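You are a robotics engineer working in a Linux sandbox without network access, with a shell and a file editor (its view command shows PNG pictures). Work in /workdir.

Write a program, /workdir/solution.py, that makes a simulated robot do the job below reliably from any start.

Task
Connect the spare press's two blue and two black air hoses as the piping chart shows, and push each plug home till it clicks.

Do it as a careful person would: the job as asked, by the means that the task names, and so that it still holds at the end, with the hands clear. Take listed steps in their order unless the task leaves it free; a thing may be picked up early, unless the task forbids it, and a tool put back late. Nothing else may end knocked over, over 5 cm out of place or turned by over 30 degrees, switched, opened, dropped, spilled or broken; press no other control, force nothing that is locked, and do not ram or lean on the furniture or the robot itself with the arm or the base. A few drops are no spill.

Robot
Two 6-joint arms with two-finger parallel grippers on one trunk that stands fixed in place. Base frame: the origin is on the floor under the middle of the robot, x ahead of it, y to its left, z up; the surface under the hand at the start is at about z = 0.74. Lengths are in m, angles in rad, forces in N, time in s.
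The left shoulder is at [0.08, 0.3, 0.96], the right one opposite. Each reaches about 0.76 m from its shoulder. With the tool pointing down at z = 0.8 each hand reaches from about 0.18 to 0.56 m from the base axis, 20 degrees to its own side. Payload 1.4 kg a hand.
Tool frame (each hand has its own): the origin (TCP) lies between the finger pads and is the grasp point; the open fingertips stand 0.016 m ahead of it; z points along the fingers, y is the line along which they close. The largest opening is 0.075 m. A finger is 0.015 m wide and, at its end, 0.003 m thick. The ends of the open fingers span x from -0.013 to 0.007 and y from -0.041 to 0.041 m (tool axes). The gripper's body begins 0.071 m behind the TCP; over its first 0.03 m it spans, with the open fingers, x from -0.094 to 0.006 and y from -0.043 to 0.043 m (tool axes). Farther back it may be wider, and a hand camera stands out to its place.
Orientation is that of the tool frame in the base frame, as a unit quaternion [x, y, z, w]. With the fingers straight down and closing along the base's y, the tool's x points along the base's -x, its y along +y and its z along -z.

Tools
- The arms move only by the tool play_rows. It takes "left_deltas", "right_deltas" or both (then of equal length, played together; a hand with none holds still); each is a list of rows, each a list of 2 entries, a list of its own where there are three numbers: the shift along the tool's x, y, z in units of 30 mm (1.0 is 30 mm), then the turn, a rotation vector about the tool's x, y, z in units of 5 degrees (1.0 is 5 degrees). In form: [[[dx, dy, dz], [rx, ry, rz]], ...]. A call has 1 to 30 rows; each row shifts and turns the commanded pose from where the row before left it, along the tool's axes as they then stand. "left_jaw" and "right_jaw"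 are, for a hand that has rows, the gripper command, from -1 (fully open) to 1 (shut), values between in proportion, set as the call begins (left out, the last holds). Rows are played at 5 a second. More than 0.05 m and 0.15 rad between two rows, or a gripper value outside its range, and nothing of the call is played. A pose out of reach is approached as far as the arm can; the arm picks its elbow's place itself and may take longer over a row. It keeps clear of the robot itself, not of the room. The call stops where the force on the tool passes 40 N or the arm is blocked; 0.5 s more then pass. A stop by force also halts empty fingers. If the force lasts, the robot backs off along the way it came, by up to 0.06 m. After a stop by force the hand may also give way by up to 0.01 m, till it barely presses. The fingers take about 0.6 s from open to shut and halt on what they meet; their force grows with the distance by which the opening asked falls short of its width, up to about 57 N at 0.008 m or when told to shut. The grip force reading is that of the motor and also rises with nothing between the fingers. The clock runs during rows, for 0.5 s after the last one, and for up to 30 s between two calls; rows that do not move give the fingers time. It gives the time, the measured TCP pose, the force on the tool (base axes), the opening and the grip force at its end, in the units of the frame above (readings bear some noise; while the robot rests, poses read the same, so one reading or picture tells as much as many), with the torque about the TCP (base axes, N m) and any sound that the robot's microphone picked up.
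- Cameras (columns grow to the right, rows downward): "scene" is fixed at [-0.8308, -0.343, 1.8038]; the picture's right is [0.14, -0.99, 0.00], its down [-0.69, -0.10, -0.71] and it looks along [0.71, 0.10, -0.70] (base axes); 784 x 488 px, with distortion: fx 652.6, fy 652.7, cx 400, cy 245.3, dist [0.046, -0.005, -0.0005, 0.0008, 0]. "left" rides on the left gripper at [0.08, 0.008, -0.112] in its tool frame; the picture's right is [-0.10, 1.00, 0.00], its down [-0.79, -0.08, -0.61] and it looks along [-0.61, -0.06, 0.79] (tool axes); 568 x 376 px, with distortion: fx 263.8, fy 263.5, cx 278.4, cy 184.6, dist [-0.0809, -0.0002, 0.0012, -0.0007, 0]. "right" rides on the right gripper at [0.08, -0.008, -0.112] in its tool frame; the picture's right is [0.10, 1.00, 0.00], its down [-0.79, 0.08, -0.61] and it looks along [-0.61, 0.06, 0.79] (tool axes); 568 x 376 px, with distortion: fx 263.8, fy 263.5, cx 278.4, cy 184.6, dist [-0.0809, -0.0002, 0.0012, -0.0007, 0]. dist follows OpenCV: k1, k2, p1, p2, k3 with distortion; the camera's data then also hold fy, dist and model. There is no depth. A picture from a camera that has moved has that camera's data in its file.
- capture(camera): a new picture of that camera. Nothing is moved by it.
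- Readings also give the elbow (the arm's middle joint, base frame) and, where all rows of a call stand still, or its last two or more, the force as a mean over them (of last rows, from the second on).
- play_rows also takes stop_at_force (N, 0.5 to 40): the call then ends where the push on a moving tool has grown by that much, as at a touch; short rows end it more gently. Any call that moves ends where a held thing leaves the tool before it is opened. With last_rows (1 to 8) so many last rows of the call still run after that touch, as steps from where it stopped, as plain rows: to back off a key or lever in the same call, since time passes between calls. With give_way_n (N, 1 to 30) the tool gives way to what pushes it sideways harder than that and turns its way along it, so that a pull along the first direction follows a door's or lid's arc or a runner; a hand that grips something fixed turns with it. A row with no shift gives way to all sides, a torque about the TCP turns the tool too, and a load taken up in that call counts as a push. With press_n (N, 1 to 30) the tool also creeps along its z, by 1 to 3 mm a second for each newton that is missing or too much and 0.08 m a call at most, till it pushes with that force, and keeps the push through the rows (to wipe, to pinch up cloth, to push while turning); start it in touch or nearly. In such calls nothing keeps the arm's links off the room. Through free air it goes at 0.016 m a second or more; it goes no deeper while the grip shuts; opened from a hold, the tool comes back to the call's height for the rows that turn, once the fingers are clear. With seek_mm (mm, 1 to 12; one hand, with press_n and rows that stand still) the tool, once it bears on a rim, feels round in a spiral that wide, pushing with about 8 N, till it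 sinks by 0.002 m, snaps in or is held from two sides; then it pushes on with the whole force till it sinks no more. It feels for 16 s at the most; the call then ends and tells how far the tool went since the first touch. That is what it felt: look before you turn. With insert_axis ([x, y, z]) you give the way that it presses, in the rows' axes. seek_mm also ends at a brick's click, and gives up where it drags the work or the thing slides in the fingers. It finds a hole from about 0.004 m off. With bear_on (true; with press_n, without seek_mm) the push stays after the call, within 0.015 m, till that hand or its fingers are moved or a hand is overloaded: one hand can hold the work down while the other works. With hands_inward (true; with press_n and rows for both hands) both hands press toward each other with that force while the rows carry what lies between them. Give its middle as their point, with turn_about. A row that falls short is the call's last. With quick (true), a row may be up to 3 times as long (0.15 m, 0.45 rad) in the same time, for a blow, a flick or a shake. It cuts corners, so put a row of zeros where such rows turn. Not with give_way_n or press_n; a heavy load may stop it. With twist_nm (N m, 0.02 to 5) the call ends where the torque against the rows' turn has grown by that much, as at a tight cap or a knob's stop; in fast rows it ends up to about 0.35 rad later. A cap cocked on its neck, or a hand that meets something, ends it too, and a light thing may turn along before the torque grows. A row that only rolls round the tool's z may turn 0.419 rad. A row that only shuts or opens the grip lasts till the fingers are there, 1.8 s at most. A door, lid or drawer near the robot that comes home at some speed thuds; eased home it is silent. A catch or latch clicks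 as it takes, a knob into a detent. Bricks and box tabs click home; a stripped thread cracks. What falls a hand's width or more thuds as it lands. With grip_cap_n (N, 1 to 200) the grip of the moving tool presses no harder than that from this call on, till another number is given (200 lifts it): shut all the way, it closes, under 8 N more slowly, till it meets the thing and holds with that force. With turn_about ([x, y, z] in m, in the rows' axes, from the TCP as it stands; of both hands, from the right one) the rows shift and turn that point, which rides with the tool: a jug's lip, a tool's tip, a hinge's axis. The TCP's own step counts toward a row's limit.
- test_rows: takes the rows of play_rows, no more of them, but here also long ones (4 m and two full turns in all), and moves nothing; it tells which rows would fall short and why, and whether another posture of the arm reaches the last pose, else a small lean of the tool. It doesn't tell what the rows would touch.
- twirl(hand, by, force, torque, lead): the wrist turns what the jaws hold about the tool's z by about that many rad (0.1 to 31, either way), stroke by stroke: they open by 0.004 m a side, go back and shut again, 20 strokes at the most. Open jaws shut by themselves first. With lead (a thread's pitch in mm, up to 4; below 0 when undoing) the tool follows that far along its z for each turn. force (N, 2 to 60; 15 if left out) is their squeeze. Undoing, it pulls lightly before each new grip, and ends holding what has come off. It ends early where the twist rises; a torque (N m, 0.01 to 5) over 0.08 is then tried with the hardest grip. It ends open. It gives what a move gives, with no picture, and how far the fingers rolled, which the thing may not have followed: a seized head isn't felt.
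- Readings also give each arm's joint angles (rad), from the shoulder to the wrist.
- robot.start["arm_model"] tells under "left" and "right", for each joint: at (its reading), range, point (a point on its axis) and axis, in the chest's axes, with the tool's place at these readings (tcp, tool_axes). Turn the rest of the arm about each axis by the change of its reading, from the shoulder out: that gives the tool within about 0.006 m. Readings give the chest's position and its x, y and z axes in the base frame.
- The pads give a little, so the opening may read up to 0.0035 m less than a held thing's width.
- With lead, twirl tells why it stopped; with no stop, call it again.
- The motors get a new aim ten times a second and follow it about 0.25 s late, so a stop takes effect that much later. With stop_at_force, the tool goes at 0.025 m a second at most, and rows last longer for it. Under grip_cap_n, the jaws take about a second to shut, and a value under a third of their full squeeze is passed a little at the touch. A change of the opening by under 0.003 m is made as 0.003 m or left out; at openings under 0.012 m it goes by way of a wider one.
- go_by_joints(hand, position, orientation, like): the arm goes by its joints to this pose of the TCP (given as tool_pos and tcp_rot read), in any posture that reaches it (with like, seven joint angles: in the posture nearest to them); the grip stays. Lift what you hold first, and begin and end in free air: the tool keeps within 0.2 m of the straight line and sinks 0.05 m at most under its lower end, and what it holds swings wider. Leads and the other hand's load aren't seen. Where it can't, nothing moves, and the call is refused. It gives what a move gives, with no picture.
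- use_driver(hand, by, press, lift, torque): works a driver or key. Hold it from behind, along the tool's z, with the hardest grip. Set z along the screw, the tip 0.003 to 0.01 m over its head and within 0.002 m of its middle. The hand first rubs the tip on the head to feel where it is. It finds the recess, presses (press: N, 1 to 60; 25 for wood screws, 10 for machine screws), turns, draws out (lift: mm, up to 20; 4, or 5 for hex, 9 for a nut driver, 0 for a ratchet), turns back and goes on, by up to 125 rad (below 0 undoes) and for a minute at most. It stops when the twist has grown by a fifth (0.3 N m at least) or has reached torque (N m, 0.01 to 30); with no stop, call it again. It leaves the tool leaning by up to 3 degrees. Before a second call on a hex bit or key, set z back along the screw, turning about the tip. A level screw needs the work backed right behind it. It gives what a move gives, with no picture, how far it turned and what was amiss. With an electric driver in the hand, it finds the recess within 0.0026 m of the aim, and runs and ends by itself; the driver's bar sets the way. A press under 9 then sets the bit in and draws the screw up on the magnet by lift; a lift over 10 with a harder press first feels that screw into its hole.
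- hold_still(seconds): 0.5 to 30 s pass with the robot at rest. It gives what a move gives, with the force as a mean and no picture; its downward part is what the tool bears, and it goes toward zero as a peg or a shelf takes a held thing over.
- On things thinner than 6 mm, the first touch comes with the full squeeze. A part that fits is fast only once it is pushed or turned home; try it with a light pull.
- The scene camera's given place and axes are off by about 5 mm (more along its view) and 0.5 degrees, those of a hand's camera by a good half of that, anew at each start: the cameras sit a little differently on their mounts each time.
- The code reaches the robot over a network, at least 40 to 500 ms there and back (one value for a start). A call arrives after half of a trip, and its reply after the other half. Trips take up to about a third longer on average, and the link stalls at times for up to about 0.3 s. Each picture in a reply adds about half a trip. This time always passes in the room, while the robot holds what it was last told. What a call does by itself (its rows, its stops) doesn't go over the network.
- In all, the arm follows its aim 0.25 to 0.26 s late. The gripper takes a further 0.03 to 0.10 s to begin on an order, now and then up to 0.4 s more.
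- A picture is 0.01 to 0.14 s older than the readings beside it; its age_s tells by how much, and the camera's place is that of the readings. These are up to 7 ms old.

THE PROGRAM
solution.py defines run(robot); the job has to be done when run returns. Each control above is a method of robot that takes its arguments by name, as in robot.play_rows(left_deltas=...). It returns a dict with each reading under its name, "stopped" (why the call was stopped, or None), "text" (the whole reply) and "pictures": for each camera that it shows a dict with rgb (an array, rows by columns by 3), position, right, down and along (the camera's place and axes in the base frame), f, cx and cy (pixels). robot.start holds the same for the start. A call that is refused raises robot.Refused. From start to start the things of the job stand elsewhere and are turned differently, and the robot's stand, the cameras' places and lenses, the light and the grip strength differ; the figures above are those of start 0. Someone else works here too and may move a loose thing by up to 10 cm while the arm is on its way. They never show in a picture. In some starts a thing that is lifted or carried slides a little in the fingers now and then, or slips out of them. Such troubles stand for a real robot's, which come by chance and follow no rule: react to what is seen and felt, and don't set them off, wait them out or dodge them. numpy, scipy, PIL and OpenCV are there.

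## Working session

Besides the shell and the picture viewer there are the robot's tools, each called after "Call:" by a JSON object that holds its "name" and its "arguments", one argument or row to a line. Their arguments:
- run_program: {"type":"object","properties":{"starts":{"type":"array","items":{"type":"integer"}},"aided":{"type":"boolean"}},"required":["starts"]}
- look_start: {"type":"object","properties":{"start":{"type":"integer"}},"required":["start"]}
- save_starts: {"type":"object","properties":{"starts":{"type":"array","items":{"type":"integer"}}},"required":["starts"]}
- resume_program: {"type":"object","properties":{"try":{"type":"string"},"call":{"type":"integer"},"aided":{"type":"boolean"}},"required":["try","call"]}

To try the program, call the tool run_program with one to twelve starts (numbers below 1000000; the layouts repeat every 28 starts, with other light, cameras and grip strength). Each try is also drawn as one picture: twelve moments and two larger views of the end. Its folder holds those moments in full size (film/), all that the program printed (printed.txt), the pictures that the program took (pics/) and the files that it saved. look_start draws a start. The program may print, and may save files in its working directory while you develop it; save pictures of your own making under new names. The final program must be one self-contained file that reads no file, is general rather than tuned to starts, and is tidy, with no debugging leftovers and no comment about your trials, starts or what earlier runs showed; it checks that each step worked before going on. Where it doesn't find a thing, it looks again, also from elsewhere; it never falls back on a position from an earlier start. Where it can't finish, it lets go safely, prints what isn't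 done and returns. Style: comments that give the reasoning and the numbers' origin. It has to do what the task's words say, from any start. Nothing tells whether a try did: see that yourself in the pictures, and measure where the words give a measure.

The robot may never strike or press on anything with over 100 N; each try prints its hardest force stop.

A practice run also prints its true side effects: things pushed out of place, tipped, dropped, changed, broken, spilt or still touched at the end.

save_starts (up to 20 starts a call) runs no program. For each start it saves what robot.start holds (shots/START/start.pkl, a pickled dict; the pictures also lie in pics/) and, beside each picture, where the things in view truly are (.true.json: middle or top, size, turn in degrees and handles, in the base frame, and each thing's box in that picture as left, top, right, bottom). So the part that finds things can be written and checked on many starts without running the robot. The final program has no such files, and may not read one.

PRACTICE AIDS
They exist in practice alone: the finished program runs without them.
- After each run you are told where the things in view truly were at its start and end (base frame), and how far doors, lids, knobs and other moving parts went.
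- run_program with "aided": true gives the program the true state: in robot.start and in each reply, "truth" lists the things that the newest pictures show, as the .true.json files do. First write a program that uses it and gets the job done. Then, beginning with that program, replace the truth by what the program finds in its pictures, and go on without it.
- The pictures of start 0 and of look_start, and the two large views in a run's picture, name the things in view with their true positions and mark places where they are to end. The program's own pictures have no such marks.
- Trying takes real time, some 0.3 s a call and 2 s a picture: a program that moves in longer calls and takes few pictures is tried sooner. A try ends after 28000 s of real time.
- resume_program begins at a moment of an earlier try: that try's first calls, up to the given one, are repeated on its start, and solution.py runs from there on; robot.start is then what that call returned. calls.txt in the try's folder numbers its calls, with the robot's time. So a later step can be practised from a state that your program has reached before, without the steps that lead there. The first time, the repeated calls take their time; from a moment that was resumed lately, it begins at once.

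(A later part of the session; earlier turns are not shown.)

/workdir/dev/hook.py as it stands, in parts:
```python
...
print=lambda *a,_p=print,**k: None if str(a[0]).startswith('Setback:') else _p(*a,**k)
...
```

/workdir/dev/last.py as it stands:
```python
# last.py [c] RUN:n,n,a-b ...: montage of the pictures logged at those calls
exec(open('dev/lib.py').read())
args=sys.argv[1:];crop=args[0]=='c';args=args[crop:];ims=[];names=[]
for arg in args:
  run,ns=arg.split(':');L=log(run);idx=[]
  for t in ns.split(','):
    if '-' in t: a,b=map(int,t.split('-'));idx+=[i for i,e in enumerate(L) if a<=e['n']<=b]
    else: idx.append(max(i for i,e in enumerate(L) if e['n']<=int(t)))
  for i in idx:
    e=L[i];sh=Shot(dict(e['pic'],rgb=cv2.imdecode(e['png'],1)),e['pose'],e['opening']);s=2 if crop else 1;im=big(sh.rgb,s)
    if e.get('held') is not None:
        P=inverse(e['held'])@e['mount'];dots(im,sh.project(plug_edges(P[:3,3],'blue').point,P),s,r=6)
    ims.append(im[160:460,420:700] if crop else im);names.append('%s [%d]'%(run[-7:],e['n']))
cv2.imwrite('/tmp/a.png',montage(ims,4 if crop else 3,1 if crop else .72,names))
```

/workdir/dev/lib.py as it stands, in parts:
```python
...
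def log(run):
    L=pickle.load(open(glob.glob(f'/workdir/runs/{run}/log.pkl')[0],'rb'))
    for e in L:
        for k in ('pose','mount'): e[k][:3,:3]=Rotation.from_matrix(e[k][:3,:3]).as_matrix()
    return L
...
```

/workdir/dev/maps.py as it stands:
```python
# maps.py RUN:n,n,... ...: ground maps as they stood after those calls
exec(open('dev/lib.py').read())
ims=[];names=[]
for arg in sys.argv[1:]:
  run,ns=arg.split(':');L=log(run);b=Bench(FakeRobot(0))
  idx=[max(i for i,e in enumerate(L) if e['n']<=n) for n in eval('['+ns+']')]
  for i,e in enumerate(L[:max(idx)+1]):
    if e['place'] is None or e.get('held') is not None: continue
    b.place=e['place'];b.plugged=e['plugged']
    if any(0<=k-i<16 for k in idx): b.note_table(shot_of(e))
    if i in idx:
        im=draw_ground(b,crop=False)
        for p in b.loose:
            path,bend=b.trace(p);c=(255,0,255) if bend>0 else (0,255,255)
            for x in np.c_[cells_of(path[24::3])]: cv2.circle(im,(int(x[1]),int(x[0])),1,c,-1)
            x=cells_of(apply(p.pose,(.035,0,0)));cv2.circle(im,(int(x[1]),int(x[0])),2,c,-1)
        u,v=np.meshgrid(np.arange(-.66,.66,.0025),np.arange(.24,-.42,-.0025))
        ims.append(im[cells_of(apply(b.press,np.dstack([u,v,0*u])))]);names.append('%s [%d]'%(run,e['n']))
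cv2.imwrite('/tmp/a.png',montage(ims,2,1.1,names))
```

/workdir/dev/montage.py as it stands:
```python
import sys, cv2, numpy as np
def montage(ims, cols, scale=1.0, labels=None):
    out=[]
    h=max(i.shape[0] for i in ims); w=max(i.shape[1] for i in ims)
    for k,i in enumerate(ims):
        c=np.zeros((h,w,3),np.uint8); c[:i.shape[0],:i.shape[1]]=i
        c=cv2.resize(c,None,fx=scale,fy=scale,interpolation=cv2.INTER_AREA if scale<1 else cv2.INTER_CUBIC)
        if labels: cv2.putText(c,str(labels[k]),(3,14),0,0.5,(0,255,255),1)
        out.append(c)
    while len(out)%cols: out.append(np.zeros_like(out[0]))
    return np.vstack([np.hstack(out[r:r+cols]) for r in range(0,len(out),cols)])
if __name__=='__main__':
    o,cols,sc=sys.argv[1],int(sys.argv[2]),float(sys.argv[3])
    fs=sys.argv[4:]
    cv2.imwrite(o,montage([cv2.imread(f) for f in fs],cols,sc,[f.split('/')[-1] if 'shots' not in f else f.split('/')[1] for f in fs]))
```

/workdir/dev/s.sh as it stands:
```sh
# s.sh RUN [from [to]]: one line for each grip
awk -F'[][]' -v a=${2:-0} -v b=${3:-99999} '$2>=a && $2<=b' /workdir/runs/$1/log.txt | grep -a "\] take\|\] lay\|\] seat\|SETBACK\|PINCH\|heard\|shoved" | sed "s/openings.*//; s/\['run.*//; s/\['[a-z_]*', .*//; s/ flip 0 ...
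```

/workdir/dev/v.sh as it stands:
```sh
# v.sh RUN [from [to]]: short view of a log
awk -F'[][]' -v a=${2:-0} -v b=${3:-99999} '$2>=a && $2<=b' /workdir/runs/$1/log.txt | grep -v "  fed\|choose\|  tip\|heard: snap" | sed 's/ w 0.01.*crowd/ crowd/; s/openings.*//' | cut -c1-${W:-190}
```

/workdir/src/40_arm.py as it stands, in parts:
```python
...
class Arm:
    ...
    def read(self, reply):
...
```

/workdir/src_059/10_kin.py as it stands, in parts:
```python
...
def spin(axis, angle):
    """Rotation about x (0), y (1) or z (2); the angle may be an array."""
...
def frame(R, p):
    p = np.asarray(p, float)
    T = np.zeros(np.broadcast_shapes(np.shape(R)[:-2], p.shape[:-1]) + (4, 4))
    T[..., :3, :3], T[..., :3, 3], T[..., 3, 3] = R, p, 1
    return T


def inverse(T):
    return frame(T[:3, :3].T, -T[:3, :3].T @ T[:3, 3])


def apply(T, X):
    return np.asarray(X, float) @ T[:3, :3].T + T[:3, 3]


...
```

```bash
cd /workdir; python3 dev/maps.py 061_start76:35,89,150,427,476,520; cp /tmp/a.png /tmp/b.png; python3 dev/last.py 061_start76:520,526,563,587,680,729
```

```text
(no output)
```

View /tmp/b.png

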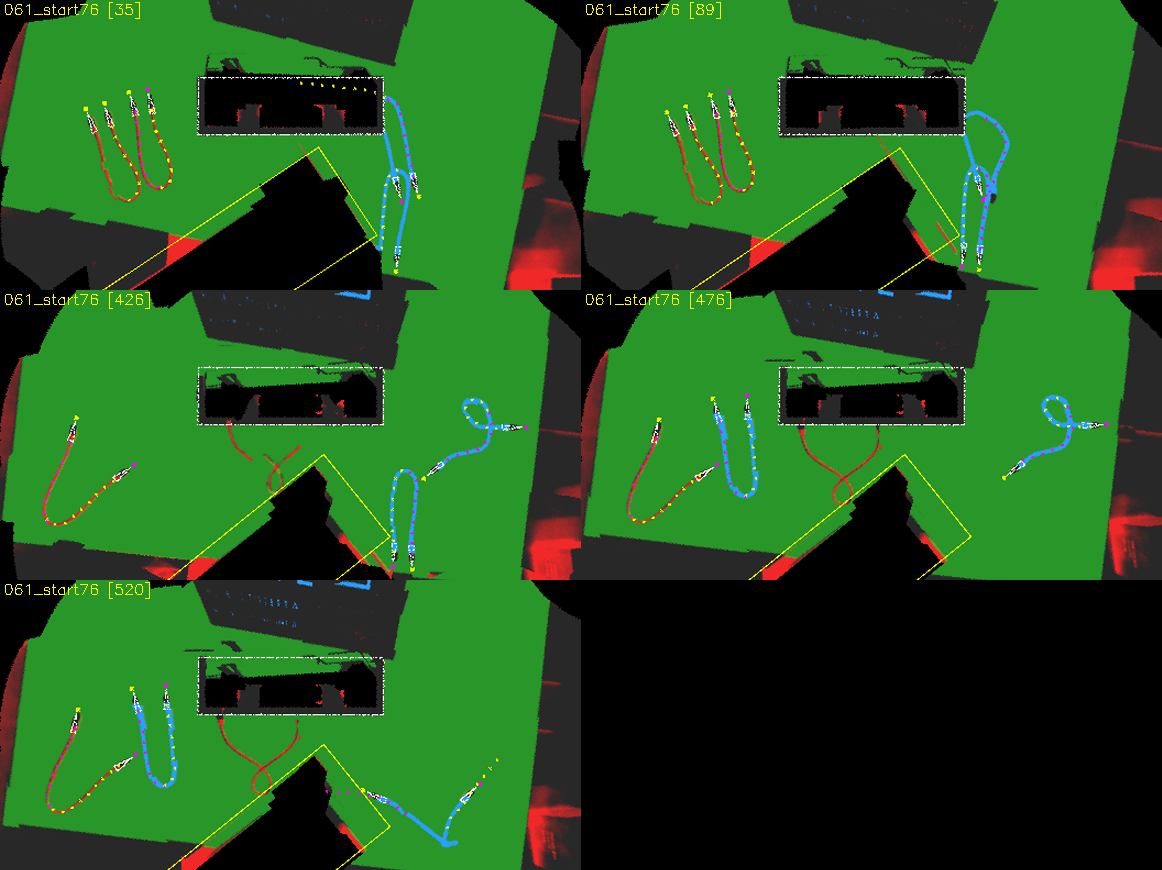

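View /tmp/a.png

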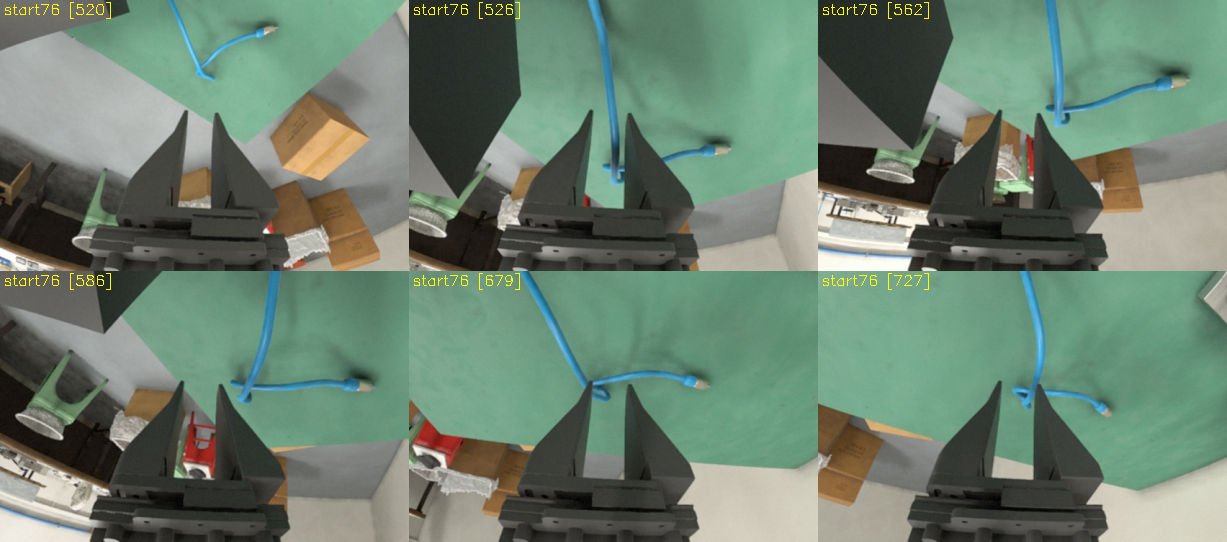

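```bash
cd /workdir; for r in 061_start76 061_start102 061_start80 059_start74; do grep -A1 "PULL" runs/$r/log.txt | cut -c1-330; done; python3 dev/maps.py 061_start102:36,125 061_start80:44,125 059_start74:31,127;  python3 - <<'E'
exec(open('dev/lib.py').read())
for run in ('061_start76','061_start102','061_start80'):
    got=[]
    for e in log(run):
        if e['n']>31 or e['place'] is None: continue
        P=frame(spin(2,e['place'][2]),(*e['place'][:2],0))
        for t in e['truth'] or []:
            if 'blue air' in t['name'] and t['centre'] not in got:
                got.append(t['centre']);print(run,(apply(inverse(P),t['corners'])*1e3).astype(int).tolist())
            if t['name']=='spare press' and 'p' not in got: got.append('p');print({k:v for k,v in t.items() if k!='box'})
E
```

```text
[56] lay (280,26,-89) PULL 0.19
[71]   pushes 4:30.0/16^0.0 4:57.8/17^0.0 4:87.4/21^0.0 4:114.4/19^0.0 4:130.2/13^0.0 4:136.6/8^0.0 5:141.4/5^0.0 6:145.8/5^0.0 7:150.0/5^0.0 8:156.9/7^0.0 9:166.7/7^0.0 9:176.2/6^0.0 9:186.4/7^0.0 9:193.8/5^0.0
--
[133] lay (278,-59,-90) PULL 0.19
[146]   pushes 4:24.6/11^0.0 4:39.3/8^0.0 4:46.0/5^0.0 5:48.9/3^0.0 6:52.9/3^0.0 7:56.0/3^0.0 9:59.2/2^0.0 10:61.7/1^0.0 12:66.9/3^0.0 12:146.9/45^0.0 4:181.4/22^0.0 4:213.0/23^0.0
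[70] lay (280,39,-89) PULL 0.19
[97]   pushes 4:27.3/9^0.0 4:43.9/7^0.0 4:50.2/3^0.0 5:52.6/1^0.0 6:54.7/2^0.0 8:56.7/1^0.0 9:59.2/-0^0.0 11:61.2/-0^0.0 13:63.5/-0^0.0 14:66.9/-0^0.0 15:72.0/-0^0.0 16:79.6/2^0.0 17:88.5/1^0.0 17:98.5/2^0.0 17:107.5/1^0.0 17:119.2/2^0.0 17:130.0/1^0.0 17:136.0/1^0.0 18:144.2/2^0.0 18:152.2/1^0.0 18:157.0/-0^0.0 19:161.1/-0^0.0 
[66] lay (280,-76,-89) PULL 0.19
[90]   pushes 4:18.9/5^0.0 4:36.8/6^0.0 4:54.7/6^0.0 4:71.9/6^0.0 4:89.0/6^0.0 4:106.0/6^0.0 4:122.1/7^0.0 4:135.0/10^0.0 4:142.3/8^0.0 5:146.3/8^0.0 6:149.0/6^0.0 7:151.8/6^0.0 9:153.9/7^0.0 10:156.1/5^0.0 12:159.4/4^0.0 13:161.9/5^0.0 15:166.2/3^0.0 16:168.4/3^0.0 17:170.3/2^0.0 19:174.3/2^0.0 20:175.8/0^0.0 22:184.5/3^0.0 22:
[47] lay (280,39,-90) PULL 0.19
[74]   pushes 4:29.8/10^0.0 4:51.9/10^0.0 4:62.9/5^0.0 4:65.9/2^0.0 5:68.1/2^0.0 7:69.6/1^0.0 9:70.8/1^0.0 10:72.4/1^0.0 12:75.2/0^0.0 14:79.2/2^0.0 15:83.2/1^0.0 16:88.0/1^0.0 17:95.9/4^0.0 17:103.1/2^0.0 18:113.0/4^0.0 18:121.9/3^0.0 18:131.5/4^0.0 18:141.6/3^0.0 18:152.6/4^0.0 18:159.7/2^0.0 19:163.7/1^0.0 20:168.3/1^0.0 21:1
061_start76 [[214, -310, 746], [254, -314, 747], [262, -137, 743], [233, -135, 743]]
061_start76 [[241, -151, 748], [280, -141, 747], [224, 27, 744], [197, 19, 743]]
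{'name': 'spare press', 'centre': [0.272, -0.431, 0.789], 'size': [0.42, 0.13, 0.094], 'yaw': -123.0, 'tilt': 1, 'foot_top_z': [0.74, 0.838]}
061_start102 [[342, -190, 746], [379, -176, 747], [292, -23, 746], [263, -43, 754]]
061_start102 [[227, -107, 747], [257, -80, 747], [136, 50, 743], [115, 30, 743]]
{'name': 'spare press', 'centre': [0.279, -0.438, 0.789], 'size': [0.42, 0.13, 0.094], 'yaw': -137.0, 'tilt': 1, 'foot_top_z': [0.74, 0.838]}
061_start80 [[366, -268, 747], [393, -101, 743], [351, -96, 744], [326, -262, 746]]
061_start80 [[243, -194, 747], [282, -182, 747], [223, -13, 743], [196, -23, 743]]
{'name': 'spare press', 'centre': [0.506, 0.03, 0.789], 'size': [0.42, 0.13, 0.094], 'yaw': -79.0, 'tilt': 0, 'foot_top_z': [0.74, 0.837]}
```

View /tmp/a.png

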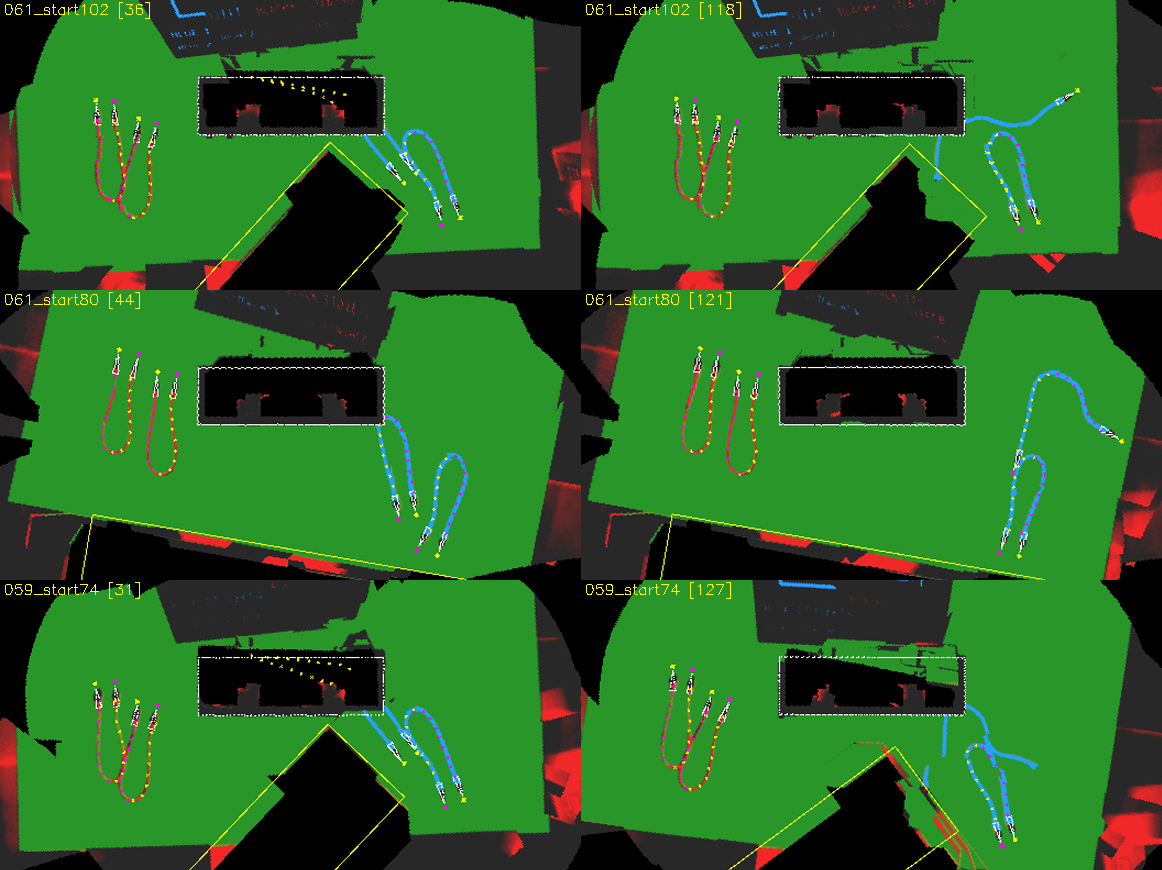

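```bash
cd /workdir; W=200 sh dev/v.sh 061_start72 650 765 | grep -v "scan" | head -40; echo; W=200 sh dev/v.sh 061_start83 592 850 | grep -v "scan" | head -40
```

```text
[656]  held [-10.3  -0.1  11.1] tilt 3.1 true (4, 0.783) crowd 0.00 gt 0
[656] seat 4
[661]   duck (97,-82,0) z 794 blu[-291 -250  744]^747 blu[  90 -147  778]^787 bla[ 130 -181  779]^795 bla[ -57 -165  771]^785
[666]    > ["right hand out of reach, approached as far as the arm can: row 2 (row 2: the arm would meet the robot's body; short by 0.01 m and 0.017 rad)"]
[668]    > ["right hand out of reach, approached as far as the arm can: row 4 (row 4: the arm would meet the robot's body; short by 0.006 m and 0.017 rad)"]
[668] SETBACK the arm fell short ['bring', 'seat', 'approach', 'follow'] 
[670] lay (319,-119,-59) (False,)
[701] take black (314,-118,-56) right flip 0 pitch 6 roll 0 crowd 0.02
[759]  held [-12.6  -0.1   9. ] tilt -6.6 true (-6, 0.788) crowd 0.00 gt -7
[759] seat 4
[763]   duck (97,-65,0) z 782 blu[-291 -250  744]^747 blu[  90 -147  779]^787 bla[ 153 -152  821]^873 bla[ -58 -164  771]^785

[592] take blue (322,-112,-41) right flip 0 pitch 6 roll 0 crowd 0.12
[611]  held [-11.6   0.   10.9] tilt 4.2 true (5, 0.789) crowd 0.00 gt 0
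[611] seat 2
[616]   duck (98,-100,0) z 773 blu[-281 -185  746]^750 blu[ 167 -173  768]^786 bla[ -56 -153  773]^786 bla[-241 -292  746]^751
[619]   SLID [ 0.   0.   0.  -1.4  0.1 -1.2]
[640]   pushes 4:2.7/-1^0.0 11:4.6/-1^0.0
[654]   pushes 4:3.1/-0^0.0 11:5.3/-1^0.0
[675]   pushes 4:4.1/-2^-0.0 11:5.9/-1^-0.0
[699]   pushes 4:9.6/0^-0.0 11:12.0/1^-0.0
[703] SETBACK the plug sits badly in the fingers ['step', 'end_hose', 'bring', 'seat', 'line_up'] 
[704] lay (359,-80,-45) (False,)
[739] take blue (343,-92,-48) right flip 0 pitch 12 roll 0 crowd 0.03
[770]  held [-7.4  0.1 11.9] tilt 4.4 true (5, 0.789) crowd 0.00 gt 0
[770] seat 2
[776]   duck (97,-93,0) z 780 blu[-280 -188  746]^750 blu[ 167 -168  770]^785 bla[ -56 -156  770]^785 bla[-240 -294  746]^751
[779]   SLID [ 0.   0.   0.  -1.4  0.1 -1.4]
[797]   pushes 4:1.7/-1^0.0
[822]   pushes 4:3.4/0^0.0 11:5.6/0^0.0
[838]   pushes 4:3.8/1^-0.0 11:5.9/1^-0.0
```

```bash
cd /workdir; W=200 sh dev/v.sh 061_start77 675 720 | grep -v "scan" | head -30; echo; W=200 sh dev/v.sh 061_start85 591 660 | grep -v "scan" | head -30;  echo; W=200 sh dev/v.sh 061_start93 234 320 | grep -v "scan" | head -30; sh dev/s.sh 061_start88 | uniq -f1
```

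```text
[682]   pushes 4:3.7/3^0.0 11:5.3/3^0.1
[706]   pushes 4:3.5/2^0.0 11:9.0/2^0.0 15:6.7/-0^-0.3 16:7.1/-0^-0.1 17:13.2/1^-0.0 17:7.9/1^-0.5 18:25.0/3^-0.9
[709] room wanted (0.036000000000000004, 0.036000000000000004)
[717] take black (314,-137,-56) left flip 0 pitch 12 roll 0 crowd 0.03

[591] take blue (342,-28,-47) left flip 0 pitch 12 roll 0 crowd 0.10
[609]   touch True [ 1.2 -0.7 -5.9]
[627]  held [-10.9  -0.2  12.5] tilt 3.0 true (2, 0.785) crowd 0.00 gt 0
[627] seat RIGHT A
[652] SETBACK the press is not where it was ['bring', 'seat', 'press_home', 'depth'] 
[652]   pushes 4:3.9/0^0.1 11:9.7/-0^0.1 15:7.3/-1^0.2
[655] SETBACK the plug does not go into port RIGHT A ['work', 'step', 'begin_hose', 'bring', 'seat'] 
[656] lay (359,-39,-45) (False,)

[234] take black (-262,-134,43) left flip 0 pitch 6 roll 0 crowd 0.03
[253]  held [-12.4  -0.2  11.4] tilt -1.8 true (0, 0.785) crowd 0.00 gt -1
[253] seat 3
[257]   duck (-97,-75,0) z 775 blu[ 411 -160  744]^747 blu[ 283 -103  744]^747 bla[-432  -37  745]^750 bla[-117 -176  766]^786
[263]    > ["left hand out of reach, approached as far as the arm can: row 1 (row 1: the arm would meet the robot's body; short by 0.005 m and 0.017 rad)"]
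[265]    > ["left hand out of reach, approached as far as the arm can: row 2 (row 2: the arm would meet the robot's body; short by 0.01 m and 0.035 rad)"]
[274]    > ["left hand out of reach, approached as far as the arm can: row 1 (row 1: the arm would meet the robot's body; short by 0.003 m and 0.0 rad)"]
[276]    > ["left hand out of reach, approached as far as the arm can: row 1 (row 1: the arm would meet the robot's body; short by 0.004 m and 0.017 rad)"]
[308]   pushes 4:5.4/0^0.0 11:14.8/3^0.0 15:15.9/-1^-3.0 16:15.9/-1^-2.2 17:16.3/-2^-1.4 18:16.5/-2^-0.0 20:14.2/-2B^1.5 21:39.2/22B^2.7
[312] SETBACK the plug does not go into port 3 ['work', 'step', 'end_hose', 'bring', 'seat'] 
[313] lay (-280,-120,45) (False,)

[43] take black (-366,-233,35) left p12 c0.15 | PINCH 0.17 | lay (-474,-254,14) 
[84] take black (-247,-59,18) left p12 c0.00 | seat LEFT B | snap
[144] take black (-258,-128,45) left p12 c0.00 | seat 3 | snap
[217] take blue (279,11,11) right p12 c0.15 | PINCH 0.17 | lay (602,-33,14) 
[257] take blue (324,-92,-156) right flip 1 p12 c0.01 | PINCH 0.164 | lay (215,-127,-45) 
[298] take blue (214,-126,-51) right p12 c0.15 | PINCH 0.164 | lay (295,-167,-45) 
[338] take blue (427,-67,-52) right p12 c0.05 | seat RIGHT A | snap
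[418] take blue (344,-141,-48) right p18 c0.01 | seat 2 | snap
[519] take black (-473,-263,13) left p12 c0.06 | PINCH 0.17 | lay (171,-171,-45) 
[568] take black (141,-220,-43) right p12 c0.49 | PINCH 0.164 | !! the hose is not where it was 
[594] take black (154,-158,-35) right p12 c0.03 | PINCH 0.1 | lay (334,-136,-14) 
[633] take black (352,-131,-11) right p12 c0.10 | lay (360,0,29) 
[672] take black (406,-199,68) right p12 c0.02 | PINCH 0.17 | lay (171,-171,-45) 
[715] take black (169,-171,-29) right p12 c0.00 | PINCH 0.17 | lay (319,-129,0) 
[753] take black (315,-129,12) right p12 c0.00 | PINCH 0.17 | lay (237,-153,-14) 
[791] take black (357,-41,-67) right p12 c0.17 | seat RIGHT B | snap
[870] take black (275,-41,-20) right p12 c0.47 | seat 4 | snap
[935] take blue (575,-79,83) right flip 1 p12 c0.22 | PINCH 0.17 | lay (189,-159,-90) 
[981] take blue (330,-212,-80) left p24 roll 10 c1.09 | lay (-359,-79,0) 
[1035] take blue (-426,-248,26) left p12 c0.13 | PINCH 0.17 | lay (-314,-174,14) 
[1074] take blue (-270,-201,-58) left p12 c0.24 | PINCH 0.17 | lay (-400,-290,0) 
[1113] take blue (-478,-136,29) left p12 c0.08 | seat LEFT A | snap
[1186] take blue (-364,-175,59) left p12 c0.15 | seat 1 | snap
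```

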